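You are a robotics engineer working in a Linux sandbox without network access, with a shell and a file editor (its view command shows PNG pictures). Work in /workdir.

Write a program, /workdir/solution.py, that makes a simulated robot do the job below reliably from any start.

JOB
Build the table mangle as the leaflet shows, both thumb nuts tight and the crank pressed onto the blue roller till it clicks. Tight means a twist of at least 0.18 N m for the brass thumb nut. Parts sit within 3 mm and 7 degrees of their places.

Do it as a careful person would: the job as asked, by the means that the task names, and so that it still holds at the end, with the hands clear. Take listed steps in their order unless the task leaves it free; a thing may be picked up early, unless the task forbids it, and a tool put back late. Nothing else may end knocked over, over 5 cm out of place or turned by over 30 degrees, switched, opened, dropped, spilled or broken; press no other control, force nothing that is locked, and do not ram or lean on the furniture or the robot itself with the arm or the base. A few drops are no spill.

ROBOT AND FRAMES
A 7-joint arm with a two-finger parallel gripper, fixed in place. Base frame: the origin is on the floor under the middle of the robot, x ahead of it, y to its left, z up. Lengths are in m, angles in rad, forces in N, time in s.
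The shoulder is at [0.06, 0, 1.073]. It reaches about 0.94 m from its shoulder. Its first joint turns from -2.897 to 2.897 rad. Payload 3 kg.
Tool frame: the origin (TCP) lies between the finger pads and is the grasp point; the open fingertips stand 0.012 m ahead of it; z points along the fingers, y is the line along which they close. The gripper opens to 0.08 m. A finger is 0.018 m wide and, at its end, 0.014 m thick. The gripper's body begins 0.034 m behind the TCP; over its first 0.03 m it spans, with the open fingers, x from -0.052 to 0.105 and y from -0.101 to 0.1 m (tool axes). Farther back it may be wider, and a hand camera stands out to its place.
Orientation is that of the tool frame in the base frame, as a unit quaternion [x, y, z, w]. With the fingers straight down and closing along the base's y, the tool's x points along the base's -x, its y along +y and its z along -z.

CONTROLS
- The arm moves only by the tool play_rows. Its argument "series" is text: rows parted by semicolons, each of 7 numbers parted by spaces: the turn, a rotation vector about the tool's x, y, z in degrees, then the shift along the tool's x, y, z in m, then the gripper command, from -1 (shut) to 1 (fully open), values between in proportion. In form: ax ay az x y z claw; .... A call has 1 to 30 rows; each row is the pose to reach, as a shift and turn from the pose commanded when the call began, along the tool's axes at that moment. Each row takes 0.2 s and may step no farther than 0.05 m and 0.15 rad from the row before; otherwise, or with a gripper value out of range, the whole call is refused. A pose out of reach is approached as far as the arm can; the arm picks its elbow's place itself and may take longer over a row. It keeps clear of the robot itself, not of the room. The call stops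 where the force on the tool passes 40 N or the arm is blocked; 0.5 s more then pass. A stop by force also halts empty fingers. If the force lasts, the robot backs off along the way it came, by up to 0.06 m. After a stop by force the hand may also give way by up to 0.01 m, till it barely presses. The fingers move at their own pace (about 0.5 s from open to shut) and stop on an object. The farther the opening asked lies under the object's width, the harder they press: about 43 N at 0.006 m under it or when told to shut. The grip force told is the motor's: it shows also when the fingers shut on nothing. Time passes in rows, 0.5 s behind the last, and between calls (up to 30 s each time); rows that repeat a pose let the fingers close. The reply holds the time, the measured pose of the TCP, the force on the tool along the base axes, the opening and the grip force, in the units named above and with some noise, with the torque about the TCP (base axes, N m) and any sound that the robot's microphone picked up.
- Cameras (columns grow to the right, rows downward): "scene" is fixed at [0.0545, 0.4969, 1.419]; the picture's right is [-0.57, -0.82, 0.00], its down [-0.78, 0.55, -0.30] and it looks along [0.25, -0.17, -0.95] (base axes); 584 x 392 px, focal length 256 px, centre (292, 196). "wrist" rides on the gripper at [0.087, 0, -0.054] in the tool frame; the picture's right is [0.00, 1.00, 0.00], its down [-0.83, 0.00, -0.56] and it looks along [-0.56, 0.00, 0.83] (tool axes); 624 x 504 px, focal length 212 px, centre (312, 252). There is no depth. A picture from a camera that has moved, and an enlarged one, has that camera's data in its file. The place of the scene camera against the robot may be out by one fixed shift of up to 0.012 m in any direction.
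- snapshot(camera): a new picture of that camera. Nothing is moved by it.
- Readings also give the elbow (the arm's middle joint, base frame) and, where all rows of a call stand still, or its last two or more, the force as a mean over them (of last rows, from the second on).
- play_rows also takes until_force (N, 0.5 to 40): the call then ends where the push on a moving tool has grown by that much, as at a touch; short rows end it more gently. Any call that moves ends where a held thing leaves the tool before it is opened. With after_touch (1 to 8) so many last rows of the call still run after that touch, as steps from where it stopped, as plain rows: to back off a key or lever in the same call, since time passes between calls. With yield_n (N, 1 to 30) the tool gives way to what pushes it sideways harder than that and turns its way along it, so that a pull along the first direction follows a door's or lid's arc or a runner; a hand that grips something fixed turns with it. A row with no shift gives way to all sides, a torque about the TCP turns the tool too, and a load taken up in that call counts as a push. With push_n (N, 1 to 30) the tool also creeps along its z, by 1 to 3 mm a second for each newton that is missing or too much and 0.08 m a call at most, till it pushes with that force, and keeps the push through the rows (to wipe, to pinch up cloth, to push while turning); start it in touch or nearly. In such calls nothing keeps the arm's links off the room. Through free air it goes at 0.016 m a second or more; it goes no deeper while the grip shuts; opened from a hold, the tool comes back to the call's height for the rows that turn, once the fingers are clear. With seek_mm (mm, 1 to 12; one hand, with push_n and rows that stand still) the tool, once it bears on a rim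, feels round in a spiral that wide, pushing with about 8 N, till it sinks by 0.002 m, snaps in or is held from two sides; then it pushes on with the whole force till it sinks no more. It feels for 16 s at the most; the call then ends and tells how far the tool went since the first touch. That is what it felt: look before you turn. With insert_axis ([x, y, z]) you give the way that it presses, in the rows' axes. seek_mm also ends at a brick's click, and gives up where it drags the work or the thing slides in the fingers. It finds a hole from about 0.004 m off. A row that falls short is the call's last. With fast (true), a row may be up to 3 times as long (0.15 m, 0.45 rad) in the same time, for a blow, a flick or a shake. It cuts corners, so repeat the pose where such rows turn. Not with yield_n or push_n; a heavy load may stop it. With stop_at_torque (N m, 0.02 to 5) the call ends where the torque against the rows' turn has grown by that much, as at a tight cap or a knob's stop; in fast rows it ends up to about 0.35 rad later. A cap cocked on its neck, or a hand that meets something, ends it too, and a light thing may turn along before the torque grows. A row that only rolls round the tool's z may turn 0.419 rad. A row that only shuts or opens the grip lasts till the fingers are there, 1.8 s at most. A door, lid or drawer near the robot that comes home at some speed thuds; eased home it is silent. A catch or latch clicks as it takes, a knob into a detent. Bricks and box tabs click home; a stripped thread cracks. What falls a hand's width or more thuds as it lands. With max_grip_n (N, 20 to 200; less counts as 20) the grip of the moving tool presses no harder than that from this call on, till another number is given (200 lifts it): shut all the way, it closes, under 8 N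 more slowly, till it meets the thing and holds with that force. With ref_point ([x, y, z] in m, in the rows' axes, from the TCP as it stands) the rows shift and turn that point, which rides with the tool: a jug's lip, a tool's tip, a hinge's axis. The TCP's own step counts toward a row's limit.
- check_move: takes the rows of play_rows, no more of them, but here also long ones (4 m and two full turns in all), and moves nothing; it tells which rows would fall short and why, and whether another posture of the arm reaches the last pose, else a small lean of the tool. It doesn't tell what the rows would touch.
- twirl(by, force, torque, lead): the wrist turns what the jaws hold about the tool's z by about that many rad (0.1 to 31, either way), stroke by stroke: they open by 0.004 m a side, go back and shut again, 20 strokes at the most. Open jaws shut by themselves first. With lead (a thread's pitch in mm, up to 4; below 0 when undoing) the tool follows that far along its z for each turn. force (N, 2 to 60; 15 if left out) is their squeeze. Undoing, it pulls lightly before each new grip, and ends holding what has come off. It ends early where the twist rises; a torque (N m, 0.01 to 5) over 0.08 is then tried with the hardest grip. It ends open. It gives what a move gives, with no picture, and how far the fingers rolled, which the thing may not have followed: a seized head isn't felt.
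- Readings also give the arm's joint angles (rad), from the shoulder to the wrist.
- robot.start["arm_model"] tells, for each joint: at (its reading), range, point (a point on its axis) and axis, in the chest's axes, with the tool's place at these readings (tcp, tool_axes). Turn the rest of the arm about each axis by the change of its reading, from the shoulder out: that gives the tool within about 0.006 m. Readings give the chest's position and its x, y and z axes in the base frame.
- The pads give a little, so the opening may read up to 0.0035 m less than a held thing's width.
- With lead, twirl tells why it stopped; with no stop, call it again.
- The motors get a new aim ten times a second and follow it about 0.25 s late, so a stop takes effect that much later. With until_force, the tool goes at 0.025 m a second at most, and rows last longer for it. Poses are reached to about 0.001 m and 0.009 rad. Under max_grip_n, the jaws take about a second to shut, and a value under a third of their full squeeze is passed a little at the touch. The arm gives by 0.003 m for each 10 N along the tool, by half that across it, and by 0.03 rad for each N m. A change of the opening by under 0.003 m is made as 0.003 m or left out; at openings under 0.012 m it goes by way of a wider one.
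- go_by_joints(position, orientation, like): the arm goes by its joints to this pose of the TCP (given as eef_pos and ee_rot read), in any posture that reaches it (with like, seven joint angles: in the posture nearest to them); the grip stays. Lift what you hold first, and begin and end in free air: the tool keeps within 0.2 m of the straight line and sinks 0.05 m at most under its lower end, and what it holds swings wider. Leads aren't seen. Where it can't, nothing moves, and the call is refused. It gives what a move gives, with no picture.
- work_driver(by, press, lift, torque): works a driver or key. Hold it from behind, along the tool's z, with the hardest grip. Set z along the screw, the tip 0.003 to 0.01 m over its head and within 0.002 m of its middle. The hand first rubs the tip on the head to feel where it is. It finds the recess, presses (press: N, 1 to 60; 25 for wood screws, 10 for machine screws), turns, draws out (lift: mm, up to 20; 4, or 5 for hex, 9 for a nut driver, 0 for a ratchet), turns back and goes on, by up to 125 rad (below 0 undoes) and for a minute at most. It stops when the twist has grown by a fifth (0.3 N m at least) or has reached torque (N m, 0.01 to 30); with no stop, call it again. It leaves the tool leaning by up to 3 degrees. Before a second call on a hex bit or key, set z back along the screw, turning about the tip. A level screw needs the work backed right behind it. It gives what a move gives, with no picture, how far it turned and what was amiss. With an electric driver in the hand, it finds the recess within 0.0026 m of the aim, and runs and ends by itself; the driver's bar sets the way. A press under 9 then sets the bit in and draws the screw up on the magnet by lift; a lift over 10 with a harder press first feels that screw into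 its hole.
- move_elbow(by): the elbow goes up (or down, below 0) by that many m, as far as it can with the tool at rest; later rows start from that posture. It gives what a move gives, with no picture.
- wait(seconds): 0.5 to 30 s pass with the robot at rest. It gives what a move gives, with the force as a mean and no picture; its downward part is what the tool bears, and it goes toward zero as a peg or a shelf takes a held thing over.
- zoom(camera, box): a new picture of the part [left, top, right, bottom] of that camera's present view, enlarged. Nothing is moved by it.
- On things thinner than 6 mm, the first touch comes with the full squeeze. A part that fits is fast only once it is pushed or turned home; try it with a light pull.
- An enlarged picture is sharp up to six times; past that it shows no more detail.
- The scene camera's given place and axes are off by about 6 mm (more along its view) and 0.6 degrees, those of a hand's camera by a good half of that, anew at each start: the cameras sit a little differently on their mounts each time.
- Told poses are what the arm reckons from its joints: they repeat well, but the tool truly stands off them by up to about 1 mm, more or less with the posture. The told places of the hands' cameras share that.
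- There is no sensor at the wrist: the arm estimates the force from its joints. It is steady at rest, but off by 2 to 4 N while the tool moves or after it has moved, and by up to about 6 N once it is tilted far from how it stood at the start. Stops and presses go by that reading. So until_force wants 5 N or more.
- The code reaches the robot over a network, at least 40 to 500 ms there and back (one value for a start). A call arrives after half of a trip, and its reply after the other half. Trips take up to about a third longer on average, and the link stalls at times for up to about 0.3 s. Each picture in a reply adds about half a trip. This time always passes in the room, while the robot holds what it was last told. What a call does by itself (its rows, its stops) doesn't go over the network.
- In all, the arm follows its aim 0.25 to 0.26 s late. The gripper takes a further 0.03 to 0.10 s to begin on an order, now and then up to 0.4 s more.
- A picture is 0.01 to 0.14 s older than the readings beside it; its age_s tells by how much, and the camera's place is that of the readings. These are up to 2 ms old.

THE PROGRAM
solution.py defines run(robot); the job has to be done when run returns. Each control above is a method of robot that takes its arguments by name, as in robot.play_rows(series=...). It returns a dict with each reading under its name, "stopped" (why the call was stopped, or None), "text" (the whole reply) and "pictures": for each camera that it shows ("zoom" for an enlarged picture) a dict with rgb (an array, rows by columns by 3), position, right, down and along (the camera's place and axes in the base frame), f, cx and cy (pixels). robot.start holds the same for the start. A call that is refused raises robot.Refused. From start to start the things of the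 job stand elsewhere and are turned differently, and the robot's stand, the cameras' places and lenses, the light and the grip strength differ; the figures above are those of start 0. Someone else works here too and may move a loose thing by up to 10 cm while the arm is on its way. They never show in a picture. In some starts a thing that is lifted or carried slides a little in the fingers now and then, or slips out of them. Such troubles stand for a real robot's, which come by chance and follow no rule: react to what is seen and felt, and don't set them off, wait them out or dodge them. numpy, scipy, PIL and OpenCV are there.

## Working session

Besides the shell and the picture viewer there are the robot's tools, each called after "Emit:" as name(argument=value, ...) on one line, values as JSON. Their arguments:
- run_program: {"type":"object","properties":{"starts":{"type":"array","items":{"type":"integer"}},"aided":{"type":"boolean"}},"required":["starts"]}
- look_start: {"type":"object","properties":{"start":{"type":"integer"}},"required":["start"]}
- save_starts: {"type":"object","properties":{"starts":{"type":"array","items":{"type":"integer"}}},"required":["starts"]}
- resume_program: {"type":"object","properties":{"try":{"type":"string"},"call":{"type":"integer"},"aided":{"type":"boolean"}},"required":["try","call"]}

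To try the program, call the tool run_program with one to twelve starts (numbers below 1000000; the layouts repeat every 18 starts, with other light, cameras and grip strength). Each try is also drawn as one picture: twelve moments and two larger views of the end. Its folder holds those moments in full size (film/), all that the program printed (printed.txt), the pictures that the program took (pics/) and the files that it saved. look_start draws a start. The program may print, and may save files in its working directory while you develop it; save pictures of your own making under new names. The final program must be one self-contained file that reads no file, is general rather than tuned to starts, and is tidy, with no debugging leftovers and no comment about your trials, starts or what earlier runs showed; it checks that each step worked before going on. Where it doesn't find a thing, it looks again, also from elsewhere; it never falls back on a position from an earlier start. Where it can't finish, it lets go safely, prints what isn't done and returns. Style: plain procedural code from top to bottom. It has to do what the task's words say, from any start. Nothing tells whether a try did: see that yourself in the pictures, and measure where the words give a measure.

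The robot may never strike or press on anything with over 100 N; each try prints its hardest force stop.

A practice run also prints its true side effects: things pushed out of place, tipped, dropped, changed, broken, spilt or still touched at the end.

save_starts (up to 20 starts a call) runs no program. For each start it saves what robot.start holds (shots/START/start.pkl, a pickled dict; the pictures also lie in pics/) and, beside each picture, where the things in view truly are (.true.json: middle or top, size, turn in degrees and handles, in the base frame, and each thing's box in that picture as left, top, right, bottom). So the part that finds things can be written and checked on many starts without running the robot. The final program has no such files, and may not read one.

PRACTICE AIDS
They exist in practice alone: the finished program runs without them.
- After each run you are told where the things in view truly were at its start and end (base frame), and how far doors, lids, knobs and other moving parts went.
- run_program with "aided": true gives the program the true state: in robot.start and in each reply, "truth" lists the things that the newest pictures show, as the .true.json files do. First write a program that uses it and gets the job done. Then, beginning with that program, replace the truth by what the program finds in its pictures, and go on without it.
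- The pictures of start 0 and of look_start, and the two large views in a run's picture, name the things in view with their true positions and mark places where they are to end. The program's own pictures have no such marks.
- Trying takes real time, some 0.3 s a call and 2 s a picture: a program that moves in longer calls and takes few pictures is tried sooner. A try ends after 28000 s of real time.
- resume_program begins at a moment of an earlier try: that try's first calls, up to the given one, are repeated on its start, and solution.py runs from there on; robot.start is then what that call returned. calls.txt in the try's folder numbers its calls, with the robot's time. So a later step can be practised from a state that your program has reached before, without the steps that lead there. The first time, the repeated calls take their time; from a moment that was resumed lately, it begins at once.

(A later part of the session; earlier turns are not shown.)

```bash
cd /workdir && cat src/00_head.py src/10_geom.py src/15_parts.py
```

```text
"""Builds the table mangle step by step, as its leaflet shows."""

from functools import cache
from itertools import chain, product
from types import SimpleNamespace

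import cv2
import numpy as np
from scipy.cluster.vq import kmeans2
from scipy.ndimage import median_filter
from scipy.optimize import least_squares
from scipy.spatial import ConvexHull
from scipy.spatial.transform import Rotation

state = SimpleNamespace()


class Trouble(Exception):
    """A step did not go as it should."""


class Part:
    """A part of the mangle and its pose."""

    def __init__(self, name, T):
        self.name, self.T = name, T

# ---------------------------------------------------------------- poses

X, Y, Z = np.eye(3)
MM = 0.001


def unit(v):
    return v / (np.linalg.norm(v, axis=-1, keepdims=True) + 1e-12)


def pose(p=(0, 0, 0), R=np.eye(3)):
    T = np.eye(4)
    T[:3, :3], T[:3, 3] = R, p
    return T


def shift(x=0, y=0, z=0):
    """A translation given in millimetres."""
    return pose(np.array([x, y, z]) * MM)


def turn(axis, degrees):
    return pose(R=Rotation.from_rotvec(unit(np.asarray(axis, float)) * np.radians(degrees)).as_matrix())


def inv(T):
    return pose(-T[:3, :3].T @ T[:3, 3], T[:3, :3].T)


def apply(T, points):
    return np.asarray(points) @ T[:3, :3].T + T[:3, 3]


def rotvec(R):
    return Rotation.from_matrix(R[:3, :3]).as_rotvec()


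def nudge(T, d):
    """T shifted by d[:3] and turned about its own origin by d[3:], both along the base axes."""
    return pose(T[:3, 3] + d[:3], Rotation.from_rotvec(d[3:]).as_matrix() @ T[:3, :3])


def gap(A, B):
    """The nudge that takes B to A."""
    return np.r_[A[:3, 3] - B[:3, 3], rotvec(A[:3, :3] @ B[:3, :3].T)]


def distance(A, B):
    """How far two poses lie apart, in millimetres and degrees."""
    d = gap(A, B)
    return np.linalg.norm(d[:3]) / MM, np.degrees(np.linalg.norm(d[3:]))


def raised(T, mm):
    return shift(z=mm) @ T


def heading(v):
    return np.degrees(np.arctan2(v[1], v[0]))


def tilt_of(v):
    """Degrees between a direction and straight up."""
    return np.degrees(np.arccos(np.clip(unit(v)[2], -1, 1)))


# ---------------------------------------------------------------- shapes: unions of convex solids, given in millimetres

def box(xs, ys, zs):
    return np.array([(x, y, z) for x in xs for y in ys for z in zs], float)


def prism(axis, span, outline):
    """An outline in the two other coordinates, drawn out along an axis."""
    return np.array([np.insert(np.array(p, float), axis, s) for s in span for p in outline])


def lathe(axis, centre, profile, sides=36, phase=0.0):
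    """A profile of (place along the axis, radius) turned about an axis through centre."""
    a = phase + np.arange(sides) * 2 * np.pi / sides
    ring = np.c_[np.cos(a), np.sin(a)]
    return np.vstack([np.insert(centre + r * ring, axis, s, axis=1) for s, r in profile])


def both(solid, mirror):
    return [solid, solid * mirror]


def hull_of(points):
    """The planes of a convex solid, and its edges with the normals on their two sides."""
    hull = ConvexHull(points)
    eq = hull.equations
    planes = eq[np.unique(np.round(eq / [1, 1, 1, MM], 3) + 0.0, axis=0, return_index=True)[1]]
    edges = []
    for i, corners in enumerate(hull.simplices):
        for k, j in enumerate(hull.neighbors[i]):
            if j > i and eq[i, :3] @ eq[j, :3] < 0.9999:
                edges.append((*points[np.delete(corners, k)], eq[i, :3], eq[j, :3]))
    return planes, edges


def depth_in(shape, points):
    """Per point, how deep it lies in the shape; below zero it lies outside."""
    planes = shape["planes"]
    return -np.maximum.reduceat(points @ planes[:, :3].T + planes[:, 3], shape["first"], axis=1).min(1)


def make_shape(solids, step, holes=()):
    """Solids and hole rims (centre, normal, radius) as planes, and as points sampled along the edges."""
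    solids = [s * MM for s in solids]
    hulls = [hull_of(s) for s in solids]
    shape = {"solids": solids, "corners": np.vstack(solids), "planes": np.vstack([h[0] for h in hulls]),
             "first": np.cumsum([0] + [len(h[0]) for h in hulls[:-1]])}
    rows, owed = [], 0.5
    for a, b, n1, n2 in [e for h in hulls for e in h[1]]:
        owed += np.linalg.norm(b - a) / (step * MM)
        count = int(owed)
        owed -= count
        rows += [np.r_[a + (b - a) * (k + 0.5) / count, unit(b - a), n1, n2] for k in range(count)]
    p, along, n1, n2 = np.array(rows).reshape(-1, 4, 3).transpose(1, 0, 2)
    cos = (n1 * n2).sum(1, keepdims=True)
    out1, out2 = unit(n1 - cos * n2), unit(n2 - cos * n1)
    beyond1, beyond2, outside = (depth_in(shape, p + 0.3 * MM * d) > 0
                                 for d in (out1 - 0.1 * n2, out2 - 0.1 * n1, unit(n1 + n2)))
    real = (~beyond1 & ~beyond2 & ~outside) | (outside & (beyond1 ^ beyond2))
    rows = np.array(rows)[real]
    sharp = (cos[:, 0] < 0.85)[real]
    for centre, normal, radius in holes:
        u = unit(np.cross(normal, [0.3, 0.5, 0.8]))
        a = np.linspace(0, 2 * np.pi, max(12, int(2 * np.pi * radius / step)), endpoint=False)[:, None]
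        spoke = np.cos(a) * u + np.sin(a) * np.cross(normal, u)
        face = np.tile(normal, (len(a), 2))
        rows = np.vstack([rows, np.hstack([(centre + radius * spoke) * MM, np.cross(normal, spoke), face])])
        sharp = np.r_[sharp, np.ones(len(a), bool)]
    span = np.array([shape["corners"].min(0), shape["corners"].max(0)])
    shape.update(p=rows[:, :3], along=rows[:, 3:6], n1=rows[:, 6:9], n2=rows[:, 9:], sharp=sharp, span=span,
                 box=box(*span.T), skin=np.vstack([rows[::max(1, int(3 / step)), :3], shape["corners"]]))
    return shape


def trimmed(shape, keep):
    """The shape with only those edge points for which keep(x, y, z, direction) holds."""
    kept = keep(*shape["p"].T / MM, np.abs(shape["along"]).argmax(1))
    return {**shape, **{key: shape[key][kept] for key in ("p", "along", "n1", "n2", "sharp")}}


def hidden_by(shape, points, eye, grow=-0.05 * MM):
    """Per point, whether the shape stands between it and the eye (all in the shape's frame)."""
    planes = shape["planes"]
    start = points @ planes[:, :3].T + (planes[:, 3] - grow)
    rate = (planes[:, :3] @ eye + planes[:, 3] - grow) - start
    t = -start / np.where(np.abs(rate) < 1e-12, 1e-12, rate)
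    enter = np.maximum.reduceat(np.where(rate < 0, t, 0), shape["first"], axis=1)
    leave = np.minimum.reduceat(np.where(rate >= 0, t, 1), shape["first"], axis=1)
    return (np.maximum(enter, 0) < np.minimum(leave, 1)).any(1)


def seen_edges(shape, T, eye, screens=()):
    """Which edge points show from the eye; screens are other (shape, pose) that may stand in the way."""
    local = apply(inv(T), eye)
    ray = local - shape["p"]
    front1, front2 = (ray * shape["n1"]).sum(1) > 0, (ray * shape["n2"]).sum(1) > 0
    index = np.flatnonzero(np.where(shape["sharp"], front1 | front2, front1 ^ front2))
    index = index[~hidden_by(shape, shape["p"][index], local)]
    for other, place in screens:
        back = inv(place)
        index = index[~hidden_by(other, apply(back @ T, shape["p"][index]), apply(back, eye), 0.3 * MM)]
    return index

# ---------------------------------------------------------------- the mangle's parts and the hand, in millimetres
# The frame's x runs along the rollers toward the crank, its y away from the feed shelf, its z up from the work board.

FLIP_X, FLIP_Y, HALF_TURN = np.array([-1, 1, 1]), np.array([1, -1, 1]), np.array([-1, -1, 1])
ENDS = -1, 1
UPRIGHT_X = 100
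STUD_Y = 20
STUD_TOP = 158
POST_TOP = 134
BASE_SPAN = np.array([(-118, 118), (-68, 50)])
BASE_HEIGHT = 12


def frame_solids():
    base = np.vstack([box(*BASE_SPAN, (0, 10.5)), box(*BASE_SPAN + [1.5, -1.5], (BASE_HEIGHT,))])
    post = prism(0, (94.1, 105.9), [(7.45, 30), (27.9, 30), (27.9, 110), (12.1, 110), (7.45, 104.5)])
    half = [box((94.1, 105.9), (-27.9, 27.9), (12, 30)), *both(post, FLIP_Y),
            *both(box((94.1, 105.9), (12.1, 27.9), (110, POST_TOP)), FLIP_Y),
            lathe(2, (UPRIGHT_X, -STUD_Y), [(POST_TOP, 2.95), (STUD_TOP - 1, 2.95), (STUD_TOP, 2)], 20),
            box((-60, 60), (29.3, 33), (12, 16.2))]
    pins = both(lathe(2, (65, -52), [(12, 3.95), (28.5, 3.95), (29.5, 3)], 20), FLIP_X)
    return [base] + half + [s * HALF_TURN for s in half] + pins


def holder_solids():
    """The pegs and chocks on the work board."""
    pegs = [lathe(2, at, [(0, r), (16, r)], 8, np.pi / 8) for *at, r in (
        (-230, -62.5, 4.8), (-170, -62.5, 4.8), (-325, -222.5, 4.3), (-195, -222.5, 4.3), (270, -182.5, 5.4))]
    chocks = [box((x - 2.6, x + 2.6), (-144.5, -120.5), (0, 4)) for x in (-361.3, -338.7, -301.3, -278.7)]
    cradles = [box((x - 5, x + 5), (y - 22, y + 22), (0, 8)) for x in (255, 375) for y in (-62, 13)]
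    return pegs + chocks + cradles + [box((324, 334), (-195, -170), (0, 16))]


def bearing_solids():
    flange = prism(1, (-13.9, 13.9), [(6.9, 14), (11.5, 14), (11.5, 0), (8.3, 0), (6.9, 1.5)])
    return both(flange, FLIP_X) + [box((-6.9, 6.9), (-6.95, 6.95), (0, 14))]


def roller_solids(right_end):
    return [lathe(0, (0, 0), [(-85.4, 17), (-83.4, 19), (83.4, 19), (85.4, 17)]),
            lathe(0, (0, 0), [(-116, 6.2), (-115.3, 6.9), (right_end - 0.7, 6.9), (right_end, 6.2)], 24)]


def gutter_shape():
    """The gutter's walls mirror the board, so only the edges of its floor and the outline of its rim count."""
    shape = make_shape([box((-92, 92), (-27.9, 27.9), (0, 3.5)), *both(box((-92, 92), (24.2, 27.9), (3.5, 14.5)), FLIP_Y),
                        *both(box((88.6, 92), (-24.2, 24.2), (3.5, 14.5)), FLIP_X)], 3)
    shape["sharp"] = shape["p"][:, 2] < 8 * MM
    return trimmed(shape, lambda x, y, z, axis: (z > 1) & (axis < 2))


def hand_solids(opening):
    y = opening / 2
    tip = [(s * (4.1 + 4.7 * np.cos(a)), 7.3 + 4.7 * np.sin(a)) for s in (1, -1) for a in np.radians(range(0, 91, 18))]
    outline = [(-8.8, -5.7), (8.8, -5.7)] + tip
    knee = prism(0, (-10.5, 10.5), [(y + 8, -5.7), (y + 15, -5.7), (y + 26, -22), (y + 26, -34), (y + 11, -34)])
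    pads = both(prism(1, (y, y + 9.4), outline), FLIP_Y)
    return pads, both(prism(1, (y, y + 14.3), outline), FLIP_Y) + both(knee, FLIP_Y)


FRAME = make_shape(frame_solids(), 3)
ROUGH_FRAME = make_shape(frame_solids(), 14)
HOLDERS = make_shape(holder_solids(), 3)
BOARD_SPAN = np.array([(-410, 470), (-282.5, 57.5)])
BOARD_HEIGHT = 9
BOARD = make_shape([box(*BOARD_SPAN, (-BOARD_HEIGHT, 0))], 8)
TABLE = make_shape([box((-900, 900), (-330, 600), (-60, -BOARD_HEIGHT))], 20)
WALLS = [make_shape([box(xs, (-1200, 600), (-60, 900))], 300) for xs in ((-660, -560), (580, 680))]
BASKETS = make_shape([box((350, 620), (125, 400), (-9, 90)), box((-580, -340), (165, 460), (-9, 50))], 20)
LEAFLET = make_shape([prism(0, (-210, 210), [(0, 0), (140, 265), (143, 263), (4, 0)])], 8)
LEAFLET_STAND = make_shape([prism(0, (-214, 214), [(-4, 0), (138, 269), (194, 269), (194, 0)])], 20)
PALM = make_shape([
    np.vstack([box((-19.5, 19.5), (-96, 96), (-34,)), box((-21, 21), (-103, 103), (-42, -110)),
               box((-32, 32), (-15, 15), (-95, -110))]),
    box((-52, -31), (-17, 17), (-85, -48)),
    prism(1, (-14, 14), [(100, -50), (117, -72), (95, -88), (77, -66)]),
    prism(1, (-5, 5), [(85, -70), (90, -82), (30, -108), (25, -96)]),
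    lathe(2, (0, 0), [(-108, 46), (-260, 46)], 10),
    box((-66, 0), (-95, 0), (-145, -110)), box((-10, 10), (40, 110), (-132, -90))], 5)
BODY = make_shape([PALM["solids"][0] / MM], 20)
CAMERA = pose([0.0864, 0, -0.0537], Rotation.from_matrix(
    [[0, -0.8268, -0.5624], [1, 0, 0], [0, -0.5624, 0.8268]]).as_matrix())

SHAPES = {
    "gutter": gutter_shape(),
    "brass bearing": make_shape(bearing_solids() + both(prism(0, (-6.7, 6.7), [(2, 14), (6.9, 14), (6.9, 15.8)]),
                                                        FLIP_Y), 1.2),
    "plain roller": make_shape(roller_solids(116), 2.5),
    "blue roller": make_shape(roller_solids(124.4) + [lathe(0, (0, 0), [(124.4, 5.4), (138.4, 5.4), (139.4, 4.4)], 24)],
                              2.5),
    "black bearing": trimmed(make_shape(bearing_solids() + [lathe(2, (0, 0), [(14, 4.5), (22.8, 4.5), (24, 3.3)], 24)],
                                        1.2), lambda x, y, z, axis: (z > 0.1) | (np.abs(x) > 6.9)),
    "spring": make_shape([lathe(2, (0, 0), [(0, 7.6), (1.2, 8.5), (22.8, 8.5), (24, 7.6)], 24)], 1.2,
                         [((0, 0, 24), Z, 6.2), ((0, 0, 0), -Z, 6.2)]),
    "top bar": make_shape([box((-112, 112), (-29, 29), (0, 7.8)),
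                           prism(1, (-6.7, 6.7), [(-56.8, 7.8), (56.8, 7.8), (40, 25.9), (-40, 25.9)])], 2.5,
                          [((s * UPRIGHT_X, -s * STUD_Y, z), n, 3.7) for s in (1, -1) for z, n in ((7.8, Z), (0, -Z))]),
    "thumb nut": make_shape([lathe(2, (0, 0), [(5, 13), (16, 13)], 12), lathe(2, (0, 0), [(0, 8), (5, 8)], 24)], 1.2,
                            [((0, 0, 16), Z, 3.25), ((0, 0, 0), -Z, 3.25)]),
    "feed shelf": make_shape([box((-84.9, 84.9), (-21.9, 21.9), (49.8, 55.9)),
                              *both(lathe(2, (65, 0), [(0, 8), (49.8, 8)], 24), FLIP_X)], 2.5),
    "crank": make_shape([lathe(0, (0, 0), [(0, 11), (16, 11)], 24),
                         prism(0, (16, 21.8), [(-10.5, -10.6), (-10.5, 10.6), (67, -7.9), (67, 7.9)]),
                         lathe(0, (58, 0), [(21.8, 6), (32, 9.1), (58, 9.5), (64, 6)], 24)], 1.5,
                        [((0, 0, 0), -X, 5.7)]),
}
TOP_COIL = make_shape([lathe(2, (0, 0), [(20, 7), (21, 8.5)])], 0.7)
```

```bash
cd /workdir && cat src/20_kin.py src/30_move.py src/40_see.py src/45_frame.py
```

```text
# ---------------------------------------------------------------- the arm's kinematics

def arm_chain(q):
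    """Tool poses, joint axes and points on them in the base frame, for rows of joint angles."""
    q = np.atleast_2d(q)
    arm = state.arm
    R, p = np.tile(np.eye(3), (len(q), 1, 1)), np.tile(arm["chest"], (len(q), 1))
    axes, points = [], []
    for j in range(7):
        axes.append(R @ arm["axis"][j])
        points.append(R @ arm["point"][j] + p)
        K = np.cross(np.eye(3), unit(arm["axis"][j]))
        a = (q[:, j] - arm["at"][j])[:, None, None]
        R = R @ (np.eye(3) + np.sin(a) * K + (1 - np.cos(a)) * (K @ K))
        p = points[-1] - R @ arm["point"][j]
    T = np.tile(np.eye(4), (len(q), 1, 1))
    T[:, :3, :3], T[:, :3, 3] = R @ arm["tool_axes"].T, R @ arm["tcp"] + p
    return T, np.stack(axes, 1), np.stack(points, 1)


def solve_joints(goals, seeds, rounds=25, elbow=0.0):
    """Joint angles near the seeds for tool poses; also how far (rad) they stay from the joints' limits, which is
    below zero for a pose out of reach. The third joint moves as freely as elbow says."""
    goals = np.reshape(goals, (-1, 4, 4))
    q = np.array(np.broadcast_to(seeds, (len(goals), 7)), float)
    freedom = np.array([1, 1, elbow, 1, 1, 1, 1])[:, None]
    for _ in range(rounds):
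        T, axes, points = arm_chain(q)
        spin = Rotation.from_matrix(goals[:, :3, :3] @ T[:, :3, :3].transpose(0, 2, 1)).as_rotvec()
        miss = np.c_[goals[:, :3, 3] - T[:, :3, 3], 0.3 * spin]
        J = np.concatenate([np.cross(axes, T[:, None, :3, 3] - points), 0.3 * axes], 2) * freedom
        step = np.linalg.solve(J @ J.transpose(0, 2, 1) + 2e-4 * np.eye(7), J @ miss[..., None])[..., 0]
        q += step * np.minimum(1, 0.5 / (np.abs(step).max(1, keepdims=True) + 1e-9))
        q[:, 3] = np.maximum(q[:, 3], 0.5)
    return q, np.where(np.linalg.norm(miss, axis=1) < 2 * MM, 1, -1)


def joint_margin(q):
    low, high = state.arm["range"].T
    return np.minimum(np.minimum(q - low, high - q).min(-1), q[..., 3] - 0.55)


def elbow_up(goals, wrist_roll=0):
    """Joint angles with the elbow up for tool poses, and their margins to the limits."""
    goals = np.reshape(goals, (-1, 4, 4))
    wrist = goals[:, :3, 3] - 0.2 * goals[:, :3, 2] - state.shoulder
    seeds = np.tile([0, 0.4, 0, 2.0, wrist_roll, 0.75, 0], (len(goals), 1))
    seeds[:, 0] = np.arctan2(wrist[:, 1], wrist[:, 0])
    seeds[:, 6] = seeds[:, 0] - np.arctan2(-goals[:, 0, 1], goals[:, 1, 1]) - wrist_roll
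    q, reached = solve_joints(goals, seeds)
    middle = state.arm["range"][6].mean()
    q[:, 6] = (q[:, 6] - middle + np.pi) % (2 * np.pi) + middle - np.pi
    return q, np.minimum(reached, joint_margin(q))


def reach_margins(goals):
    """The margins for tool poses; where the tool leans far, the wrist may be rolled over to either side."""
    goals = np.reshape(goals, (-1, 4, 4))
    q, margins = elbow_up(goals)
    for roll in (-2, 2) if (goals[:, 2, 2] > -0.6).any() else ():
        margins = np.maximum(margins, elbow_up(goals, roll)[1])
    return q, margins


def track(path, q, enough=-np.inf):
    """Follows tool poses with the least motion of the joints, while the margin is enough; gives the last angles
    and the least margin."""
    least = 1
    for goal in path:
        (q,), (reached,) = solve_joints(goal, q, 4, 1)
        least = min(least, reached, joint_margin(q))
        if least <= enough:
            break
    return q, least


def follows(path, q, margin):
    return track(path, q, margin)[1] > margin

# ---------------------------------------------------------------- moving

FULL_OPENING = 80


def note(reply):
    """Keeps the readings of a reply."""
    state.reply = reply
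    state.tool = pose(reply["eef_pos"], Rotation.from_quat(reply["ee_rot"]).as_matrix())
    state.joints = np.array(reply["joint angles"])
    state.width = reply["grip_width"] / MM
    state.force = np.array(reply["ft_force"])
    state.heard += reply["text"].partition("heard:")[2].partition("\n")[0]
    return reply


def line(A, B, step, degrees=7.5):
    """Poses from A (left out) to B, at most step millimetres and so many degrees apart."""
    mm, angle = distance(A, B)
    count = int(np.ceil(max(mm / step, angle / degrees) - 1e-3))
    return [nudge(A, gap(B, A) * k / count) for k in range(1, count + 1)]


def series(path):
    claw = np.clip(2 * state.opening / FULL_OPENING - 1, -1, 1)
    rows = [inv(state.aim) @ T for T in path]
    return ";".join(" ".join("%.5f" % v for v in (*np.degrees(rotvec(T)), *T[:3, 3], claw)) for T in rows)


def check_hold(reply):
    if state.held and (state.width < min(3, state.held.width / 4) or "left the tool" in reply["text"]):
        state.slipped, state.held = Part(state.held.name, state.tool @ state.held.T), None
        raise Trouble("the %s has slipped out of the fingers" % state.slipped.name)


def play(path, **options):
    """Runs the tool through the poses and tells whether it got to the end."""
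    for first in range(0, len(path), 22):
        part = path[first:first + 22]
        reply = note(state.robot.play_rows(series=series(part), **options))
        short = "out of reach" in reply["text"]
        state.aim = state.tool if reply["stopped"] or short or "push_n" in options else part[-1]
        check_hold(reply)
        if reply["stopped"] or short:
            return False
    return True


def move(*goals, step=45):
    """Goes through free air in straight lines."""
    path = []
    for goal in goals:
        path += line(path[-1] if path else state.aim, goal, step)
    follow(path)


def follow(path):
    if not play(path + path[-1:]):
        raise Trouble("a move was cut short: %s" % (state.reply["stopped"] or "out of reach"))
    mm, degrees = distance(state.tool, state.aim)
    if mm > 2 or degrees > 0.8:
        state.aim = state.tool


def ease_to(goal):
    """Brings the tool's reading right to a place close by, making up for the arm's friction."""
    for _ in range(4):
        miss = (goal - state.tool)[:3, 3]
        if np.linalg.norm(miss) > 0.25 * MM:
            move(pose(miss) @ state.aim)


def set_opening(mm, **options):
    state.opening = mm
    play([state.aim], **options)


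def at_height(T, z):
    return pose([T[0, 3], T[1, 3], z], T[:3, :3])


def crossings(start, goal):
    """The two straight ways between two poses, turning about the vertical one way and the other; the shorter first."""
    spin = (heading(goal[:, 1]) - heading(start[:, 1]) + 180) % 360 - 180
    for spin in spin, spin - np.copysign(360, spin):
        unspun = goal @ pose(R=goal[:3, :3].T) @ turn(Z, -spin) @ pose(R=goal[:3, :3])
        mm, degrees = distance(start, unspun)
        count = int(np.ceil(max(mm / 45, np.hypot(spin, degrees) / 7.8, 1)))
        steps = [(nudge(start, gap(unspun, start) * t), t * spin) for t in np.arange(1, count + 1) / count]
        yield [nudge(T, np.r_[0, 0, 0, 0, 0, np.radians(angle)]) for T, angle in steps]


def creep(goal, way, force, stride):
    """Goes slowly along a way to a pose till the push grows by so much, making up for the arm's own errors
    after each stride. Gives the millimetres that were left."""
    total = (goal - state.aim)[:3, 3] @ way / MM
    stops = [total, *np.linspace(total - min(5, total), 0, 1 + int(np.ceil((total - 5) / stride)))]
    if stride > total:
        stops = [total, 0]
    bias = np.zeros(3)
    for first, last in zip(stops, stops[1:]):
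        start, end = (pose(-way * back * MM) @ goal for back in (first, last))
        if not play(line(pose(bias) @ start, pose(bias) @ end, 4), until_force=force):
            state.aim = pose(bias + way * ((state.tool - start)[:3, 3] @ way)) @ start
            break
        miss = (end - state.tool)[:3, 3]
        bias = np.clip(bias + 0.6 * (miss - way * (miss @ way)), -2 * MM, 2 * MM)
    left = (goal - state.tool)[:3, 3] @ way / MM
    log('feel %.1f left %.1f F' % (total, left), state.force.round(1), state.reply['stopped'] and state.reply['stopped'][:40], g6(inv(state.frame) @ state.tool, inv(state.frame) @ goal))  # dev
    return left


def feel(goal, way, force, stride=12):
    """Creeps to a pose. The force reading wavers, so a stop on the way counts only where it comes again."""
    left = np.inf
    for _ in range(3):
        before, left = left, creep(goal, way, force, stride)
        if left < 2 or before - left < 1.5:
            break
    return left

# ---------------------------------------------------------------- pictures, and fitting shapes to their edges

WRIST_SIZE = np.array([624, 504])


@cache
def hand_shapes(opening):
    pads, fingers = hand_solids(opening)
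    return make_shape(pads, 0.8), make_shape(fingers, 2.5)


def as_view(picture):
    """A picture with its camera's pose; for the hand's camera that is set right by the measured mount."""
    axes = Rotation.from_matrix(np.c_[picture["right"], picture["down"], picture["along"]]).as_matrix()
    told = pose(picture["position"], axes)
    tool = told @ inv(CAMERA)
    pads, fingers = hand_shapes(round(state.width, 1))
    return SimpleNamespace(rgb=picture["rgb"], soft=cv2.GaussianBlur(picture["rgb"].astype(np.float32), (0, 0), 0.8),
                           told=told, camera=told @ state.mount, tool=tool, f=picture["f"], pads=pads,
                           centre=np.array([picture["cx"], picture["cy"]]), screens=[(fingers, tool), (BODY, tool)])


def project(view, points):
    Q = apply(inv(view.camera), points)
    return Q[..., :2] / np.maximum(Q[..., 2:], 0.01) * view.f + view.centre


def rays_to_height(view, pixels, z):
    """Where the pixels' rays meet the level z."""
    flat = (np.asarray(pixels) - view.centre) / view.f
    ray = np.concatenate([flat, np.ones_like(flat[..., :1])], -1) @ view.camera[:3, :3].T
    return view.camera[:3, 3] + ray * (z - view.camera[2, 3]) / np.minimum(ray[..., 2:], -0.02)


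def sample(image, pixels):
    at = (pixels - 0.5).astype(np.float32)
    return cv2.remap(image, at[..., 0], at[..., 1], cv2.INTER_LINEAR, borderMode=cv2.BORDER_REPLICATE)


def inside(view, pixels, border=4):
    return ((pixels > border) & (pixels < np.array(view.rgb.shape[1::-1]) - border)).all(-1)


def photo(points, margin=8):
    """A picture of the hand's camera, enlarged so that it just holds the points and a margin in millimetres."""
    Q = apply(inv(state.tool @ CAMERA @ state.mount), np.reshape(points, (-1, 3)))
    scale = state.focal / np.maximum(Q[:, 2:], 0.03)
    pixels = Q[:, :2] * scale + WRIST_SIZE / 2
    low = np.clip((pixels - margin * MM * scale).min(0), 0, WRIST_SIZE)
    high = np.clip((pixels + margin * MM * scale).max(0), 0, WRIST_SIZE)
    half = WRIST_SIZE / 2 * np.clip(((high - low) / WRIST_SIZE).max(), 1 / 6, 0.95)
    middle = np.clip((low + high) / 2, half, WRIST_SIZE - half)
    reply = state.robot.zoom(camera="wrist", box=[int(round(v)) for v in (*(middle - half), *(middle + half))])
    return as_view(reply["pictures"]["zoom"])


def edge_points(shape, T, view, screens):
    """The shape's edge points that show: in the camera's frame, in pixels, and their normals in the picture."""
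    index = seen_edges(shape, T, view.camera[:3, 3], screens)
    to_camera = inv(view.camera) @ T
    Q = apply(to_camera, shape["p"][index])
    flat = Q[:, :2] / np.maximum(Q[:, 2:], 0.01)
    along = shape["along"][index] @ to_camera[:3, :3].T
    normal = unit(along[:, :2] - flat * along[:, 2:])[:, ::-1] * [-1, 1]
    pixels = flat * view.f + view.centre
    keep = inside(view, pixels) & (Q[:, 2] > 0.02)
    return Q[keep], pixels[keep], normal[keep]


def nearest_edges(view, pixels, normal, reach):
    """How many pixels along its normal each point lies from a picture edge, and that edge's contrast."""
    steps = np.arange(-reach - 2, reach + 3)
    across = pixels[:, None] + steps[None, :, None] * normal[:, None]
    sideways = normal[:, None, ::-1] * [-1, 1]
    profile = sum(sample(view.soft, across + k * sideways) for k in (-2, 0, 2)) / 3
    slope = np.linalg.norm(profile[:, 2:] - profile[:, :-2], axis=2) / 2
    before, here, after = slope[:, :-2], slope[:, 1:-1], slope[:, 2:]
    contrast = ((here >= before) & (here > after)) * here / (profile[:, 2:-2].mean(2) + 25)
    best = (np.minimum(contrast, 0.15) * np.exp(-0.5 * (steps[2:-2] / (0.6 * reach)) ** 2)).argmax(1)
    pick = np.arange(len(best)), best
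    between = 0.5 * (before - after)[pick] / np.minimum((before - 2 * here + after)[pick], -1e-6)
    return steps[2:-2][best] + np.clip(between, -0.5, 0.5), contrast[pick]


def trust(mm, degrees, axes=np.eye(3)):
    """The weight of a belief about a pose that holds to so many millimetres and degrees along the axes."""
    spread = np.r_[np.broadcast_to(mm, 3) * MM, np.radians(np.broadcast_to(degrees, 3))]
    both_axes = np.kron(np.eye(2), axes[:3, :3])
    return both_axes @ np.diag(spread ** -2.0) @ both_axes.T


def fit(shape, T, views, belief, reaches=(3, 2, 1.5, 1, 0.7, 0.5), screens=(), anchor=None):
    """Draws a shape onto the edges in the views, searching so many millimetres round it in turn.
    Gives the pose, the share of the shape's edge points that lie on a picture edge, and the pose's weight."""
    anchor = T if anchor is None else anchor
    for reach_mm in reaches:
        H, b, hits = np.zeros((6, 6)), np.zeros(6), [np.zeros(5)]
        for view in views:
            Q, pixels, normal = edge_points(shape, T, view, [*view.screens, *screens])
            if len(Q) < 5:
                continue
            per_mm = view.f * MM / np.median(Q[:, 2])
            reach = max(3, int(reach_mm * per_mm))
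            offset, contrast = nearest_edges(view, pixels, normal, reach)
            rate = np.c_[normal, -(normal * Q[:, :2]).sum(1) / Q[:, 2]] * (view.f / Q[:, 2:]) @ view.camera[:3, :3].T
            J = np.c_[rate, np.cross(apply(view.camera, Q) - T[:3, 3], rate)]
            weight = np.clip((contrast - 0.01) / 0.04, 0, 1) / (1 + (offset / (0.4 * reach)) ** 2) / 4
            H += J.T @ (J * weight[:, None])
            b += J.T @ (weight * offset)
            hits.append(np.clip((contrast - 0.015) / 0.03, 0, 1) * (np.abs(offset) < max(1.3, 0.4 * per_mm)))
        T = nudge(T, np.linalg.solve(H + belief, b + belief @ gap(anchor, T)))
    return T, np.concatenate(hits).mean(), H


def best_fit(shape, guesses, views, belief, reaches, screens=()):
    return max((fit(shape, T, views, belief, reaches, screens) for T in guesses), key=lambda result: result[1])


def silhouette(view, shape, T):
    mask = np.zeros(view.rgb.shape[:2], np.uint8)
    for solid in shape["solids"]:
        pixels = np.clip(project(view, apply(T, solid)) - 0.5, -4000, 4000)
        cv2.fillConvexPoly(mask, cv2.convexHull(np.int32(pixels * 8)), 1, shift=3)
    return mask


def edge_maps(view, shrink):
    """For eight directions of an edge's normal, how surely one lies at each pixel of the shrunk picture."""
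    small = cv2.resize(view.rgb.astype(np.float32), None, fx=1 / shrink, fy=1 / shrink, interpolation=cv2.INTER_AREA)
    small = cv2.GaussianBlur(small, (0, 0), 0.8)
    down, right = np.gradient(small, axis=(0, 1))
    a = np.arange(8)[:, None, None, None] * np.pi / 8
    slope = np.linalg.norm(np.cos(a) * right + np.sin(a) * down, axis=3)
    return np.clip((slope / (small.mean(2) + 25) - 0.02) / 0.08, 0, 1) * (slope / (slope.max(0) + 1e-6)) ** 6


def search(shape, guesses, view, cell, window, keep, tint=None):
    """Slides each guess over the picture, in steps of cell and by up to window millimetres; gives the best few as
    (score, pose). With a tint, the pixels of the right colour, the shape's first solid has to lie on those."""
    middle, body = shape["corners"].mean(0), shape["solids"][0]
    core = 0.3 * body.mean(0) + 0.7 * body[::1 + len(body) // 12]
    if not guesses:
        return []
    per_mm = view.f * MM / np.median([apply(inv(view.camera) @ T, middle)[2] for T in guesses[::7]])
    shrink = max(1, cell * per_mm)
    reach = int(window * per_mm / shrink) + 1
    maps = edge_maps(view, shrink)
    tint = np.ones_like(maps[0]) if tint is None else cv2.resize(np.float32(tint), maps.shape[:0:-1])
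    maps = np.pad([*maps, tint], ((0, 0), (reach + 1,) * 2, (reach + 1,) * 2)).astype(np.float32)
    slides = np.mgrid[-reach:reach + 1, -reach:reach + 1].reshape(2, -1).T

    def slid(layers, pixels):
        column, row = (pixels / shrink).astype(int).T + reach + 1
        at = np.ravel_multi_index((layers, row, column), maps.shape, mode="clip")
        return maps.take(at[:, None] + slides @ [1, maps.shape[2]], mode="clip").mean(0)

    found = []
    for T in guesses:
        _, pixels, normal = edge_points(shape, T, view, ())
        if len(pixels) < 20:
            continue
        some = np.linspace(0, len(pixels) - 1, min(len(pixels), 90)).astype(int)
        direction = np.round(np.arctan2(normal[some, 1], normal[some, 0]) * 8 / np.pi).astype(int) % 8
        scores = slid(direction, pixels[some]) * (0.2 + 0.8 * slid(8, project(view, apply(T, core))))
        centre = apply(T, middle)
        moved = rays_to_height(view, project(view, centre) + slides[scores.argmax()] * shrink, centre[2])
        found.append((scores.max(), pose(moved - centre) @ T))
    return sorted(found, key=lambda item: -item[0])[:keep]

# ---------------------------------------------------------------- finding the frame and measuring the camera's mount

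def red_patches(view, size):
    """The pixels that have the frame's red all round them."""
    r, g, b = np.moveaxis(view.soft + 8, -1, 0)
    red = (r > 1.55 * g) & (np.abs(g - b) < 0.3 * (r - g))
    return cv2.erode(red.astype(np.uint8), np.ones((size, size), np.uint8)) > 0


def bench_heading(pictures):
    """In which direction from the shoulder the red parts lie, going by the first pictures."""
    points = [state.tool[:3, 3]]
    for view in map(as_view, pictures.values()):
        pixels = np.argwhere(red_patches(view, 3))[:, ::-1]
        points += list(rays_to_height(view, pixels, state.shoulder[2] - 0.32))
    return np.mean(np.percentile([heading(point - state.shoulder) for point in points], (2, 70)))


def frame_guesses(view):
    """Poses that the frame may have, going by the largest red patches in a view from well above it."""
    rows, columns = np.nonzero(red_patches(view, 13))
    cells, counts = np.unique(np.c_[columns, rows] // 36, axis=0, return_counts=True)
    seeds = (cells[np.argsort(-counts)[:8]] + 0.5) * 36
    return [pose(rays_to_height(view, seed, view.camera[2, 3] - depth)) @ turn(Z, yaw)
            for seed in seeds for depth in (0.41, 0.45, 0.49) for yaw in range(0, 360, 8)]


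def adjust_mount(frame_fits, pad_fits):
    """Sets the camera's mount and the frame's pose so that all the fits, each a (view, pose, weight), agree."""
    terms = []
    for fits, doubt in (frame_fits, trust(0.5, 0.08)), (pad_fits, trust(0.1, 0.5)):
        for view, T, H in fits:
            weight = np.linalg.inv(np.linalg.inv(H + trust(50, 20)) + np.linalg.inv(doubt))
            terms.append((view, inv(view.camera) @ T, np.linalg.cholesky(weight).T, fits is pad_fits))

    def misses(d):
        mount, frame = nudge(np.eye(4), d[:6]), nudge(state.frame, d[6:])
        rows = [root @ gap(view.told @ mount @ seen, view.tool if pads else frame) for view, seen, root, pads in terms]
        return np.concatenate(rows + [np.sqrt(trust(4, 0.5)) @ d[:6], frame[:2, 2] / np.radians(0.02)])

    d = least_squares(misses, np.zeros(12), x_scale=MM).x
    state.mount, state.frame = nudge(np.eye(4), d[:6]), nudge(state.frame, d[6:])
    return misses(d)


def calibrate(frame_views, pad_views):
    """Measures the mount from views of the frame and of the finger pads; gives the worst share of edges found."""
    frame_fits, pad_fits = [], []
    for wide in True, True, True, False, False:
        shares = []
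        for fits, views in (frame_fits, frame_views), (pad_fits, pad_views):
            fits.clear()
            for view in views:
                view.camera = view.told @ state.mount
                if views is frame_views:
                    shape, middle, offsets = FRAME, state.frame, box((-4, 4), (-4, 4), (0,))
                    belief, reaches = trust(10, 2), (8, 6, 4, 3, 2, 1.5, 1)[0 if wide else 4:]
                else:
                    view.screens = []
                    shape, middle, offsets = view.pads, view.tool, box((-3, 3), (-2, 0, 2), range(-8, 9, 2))
                    belief, reaches = trust(3, 0.5), (2, 1.5, 1, 0.7, 0.5, 0.3)[0 if wide else 3:]
                guesses = [middle] + [middle @ shift(*offset) for offset in offsets if wide]
                T, share, H = best_fit(shape, guesses, [view], belief, reaches)
                fits.append((view, T, H))
                shares.append(share)
            misses = adjust_mount(frame_fits, pad_fits)
        log('calibrated', np.round(shares, 2), 'chi %.0f' % (misses ** 2).sum(), g6(state.mount, np.eye(4))) if not wide else None  # dev
    return min(shares)
```

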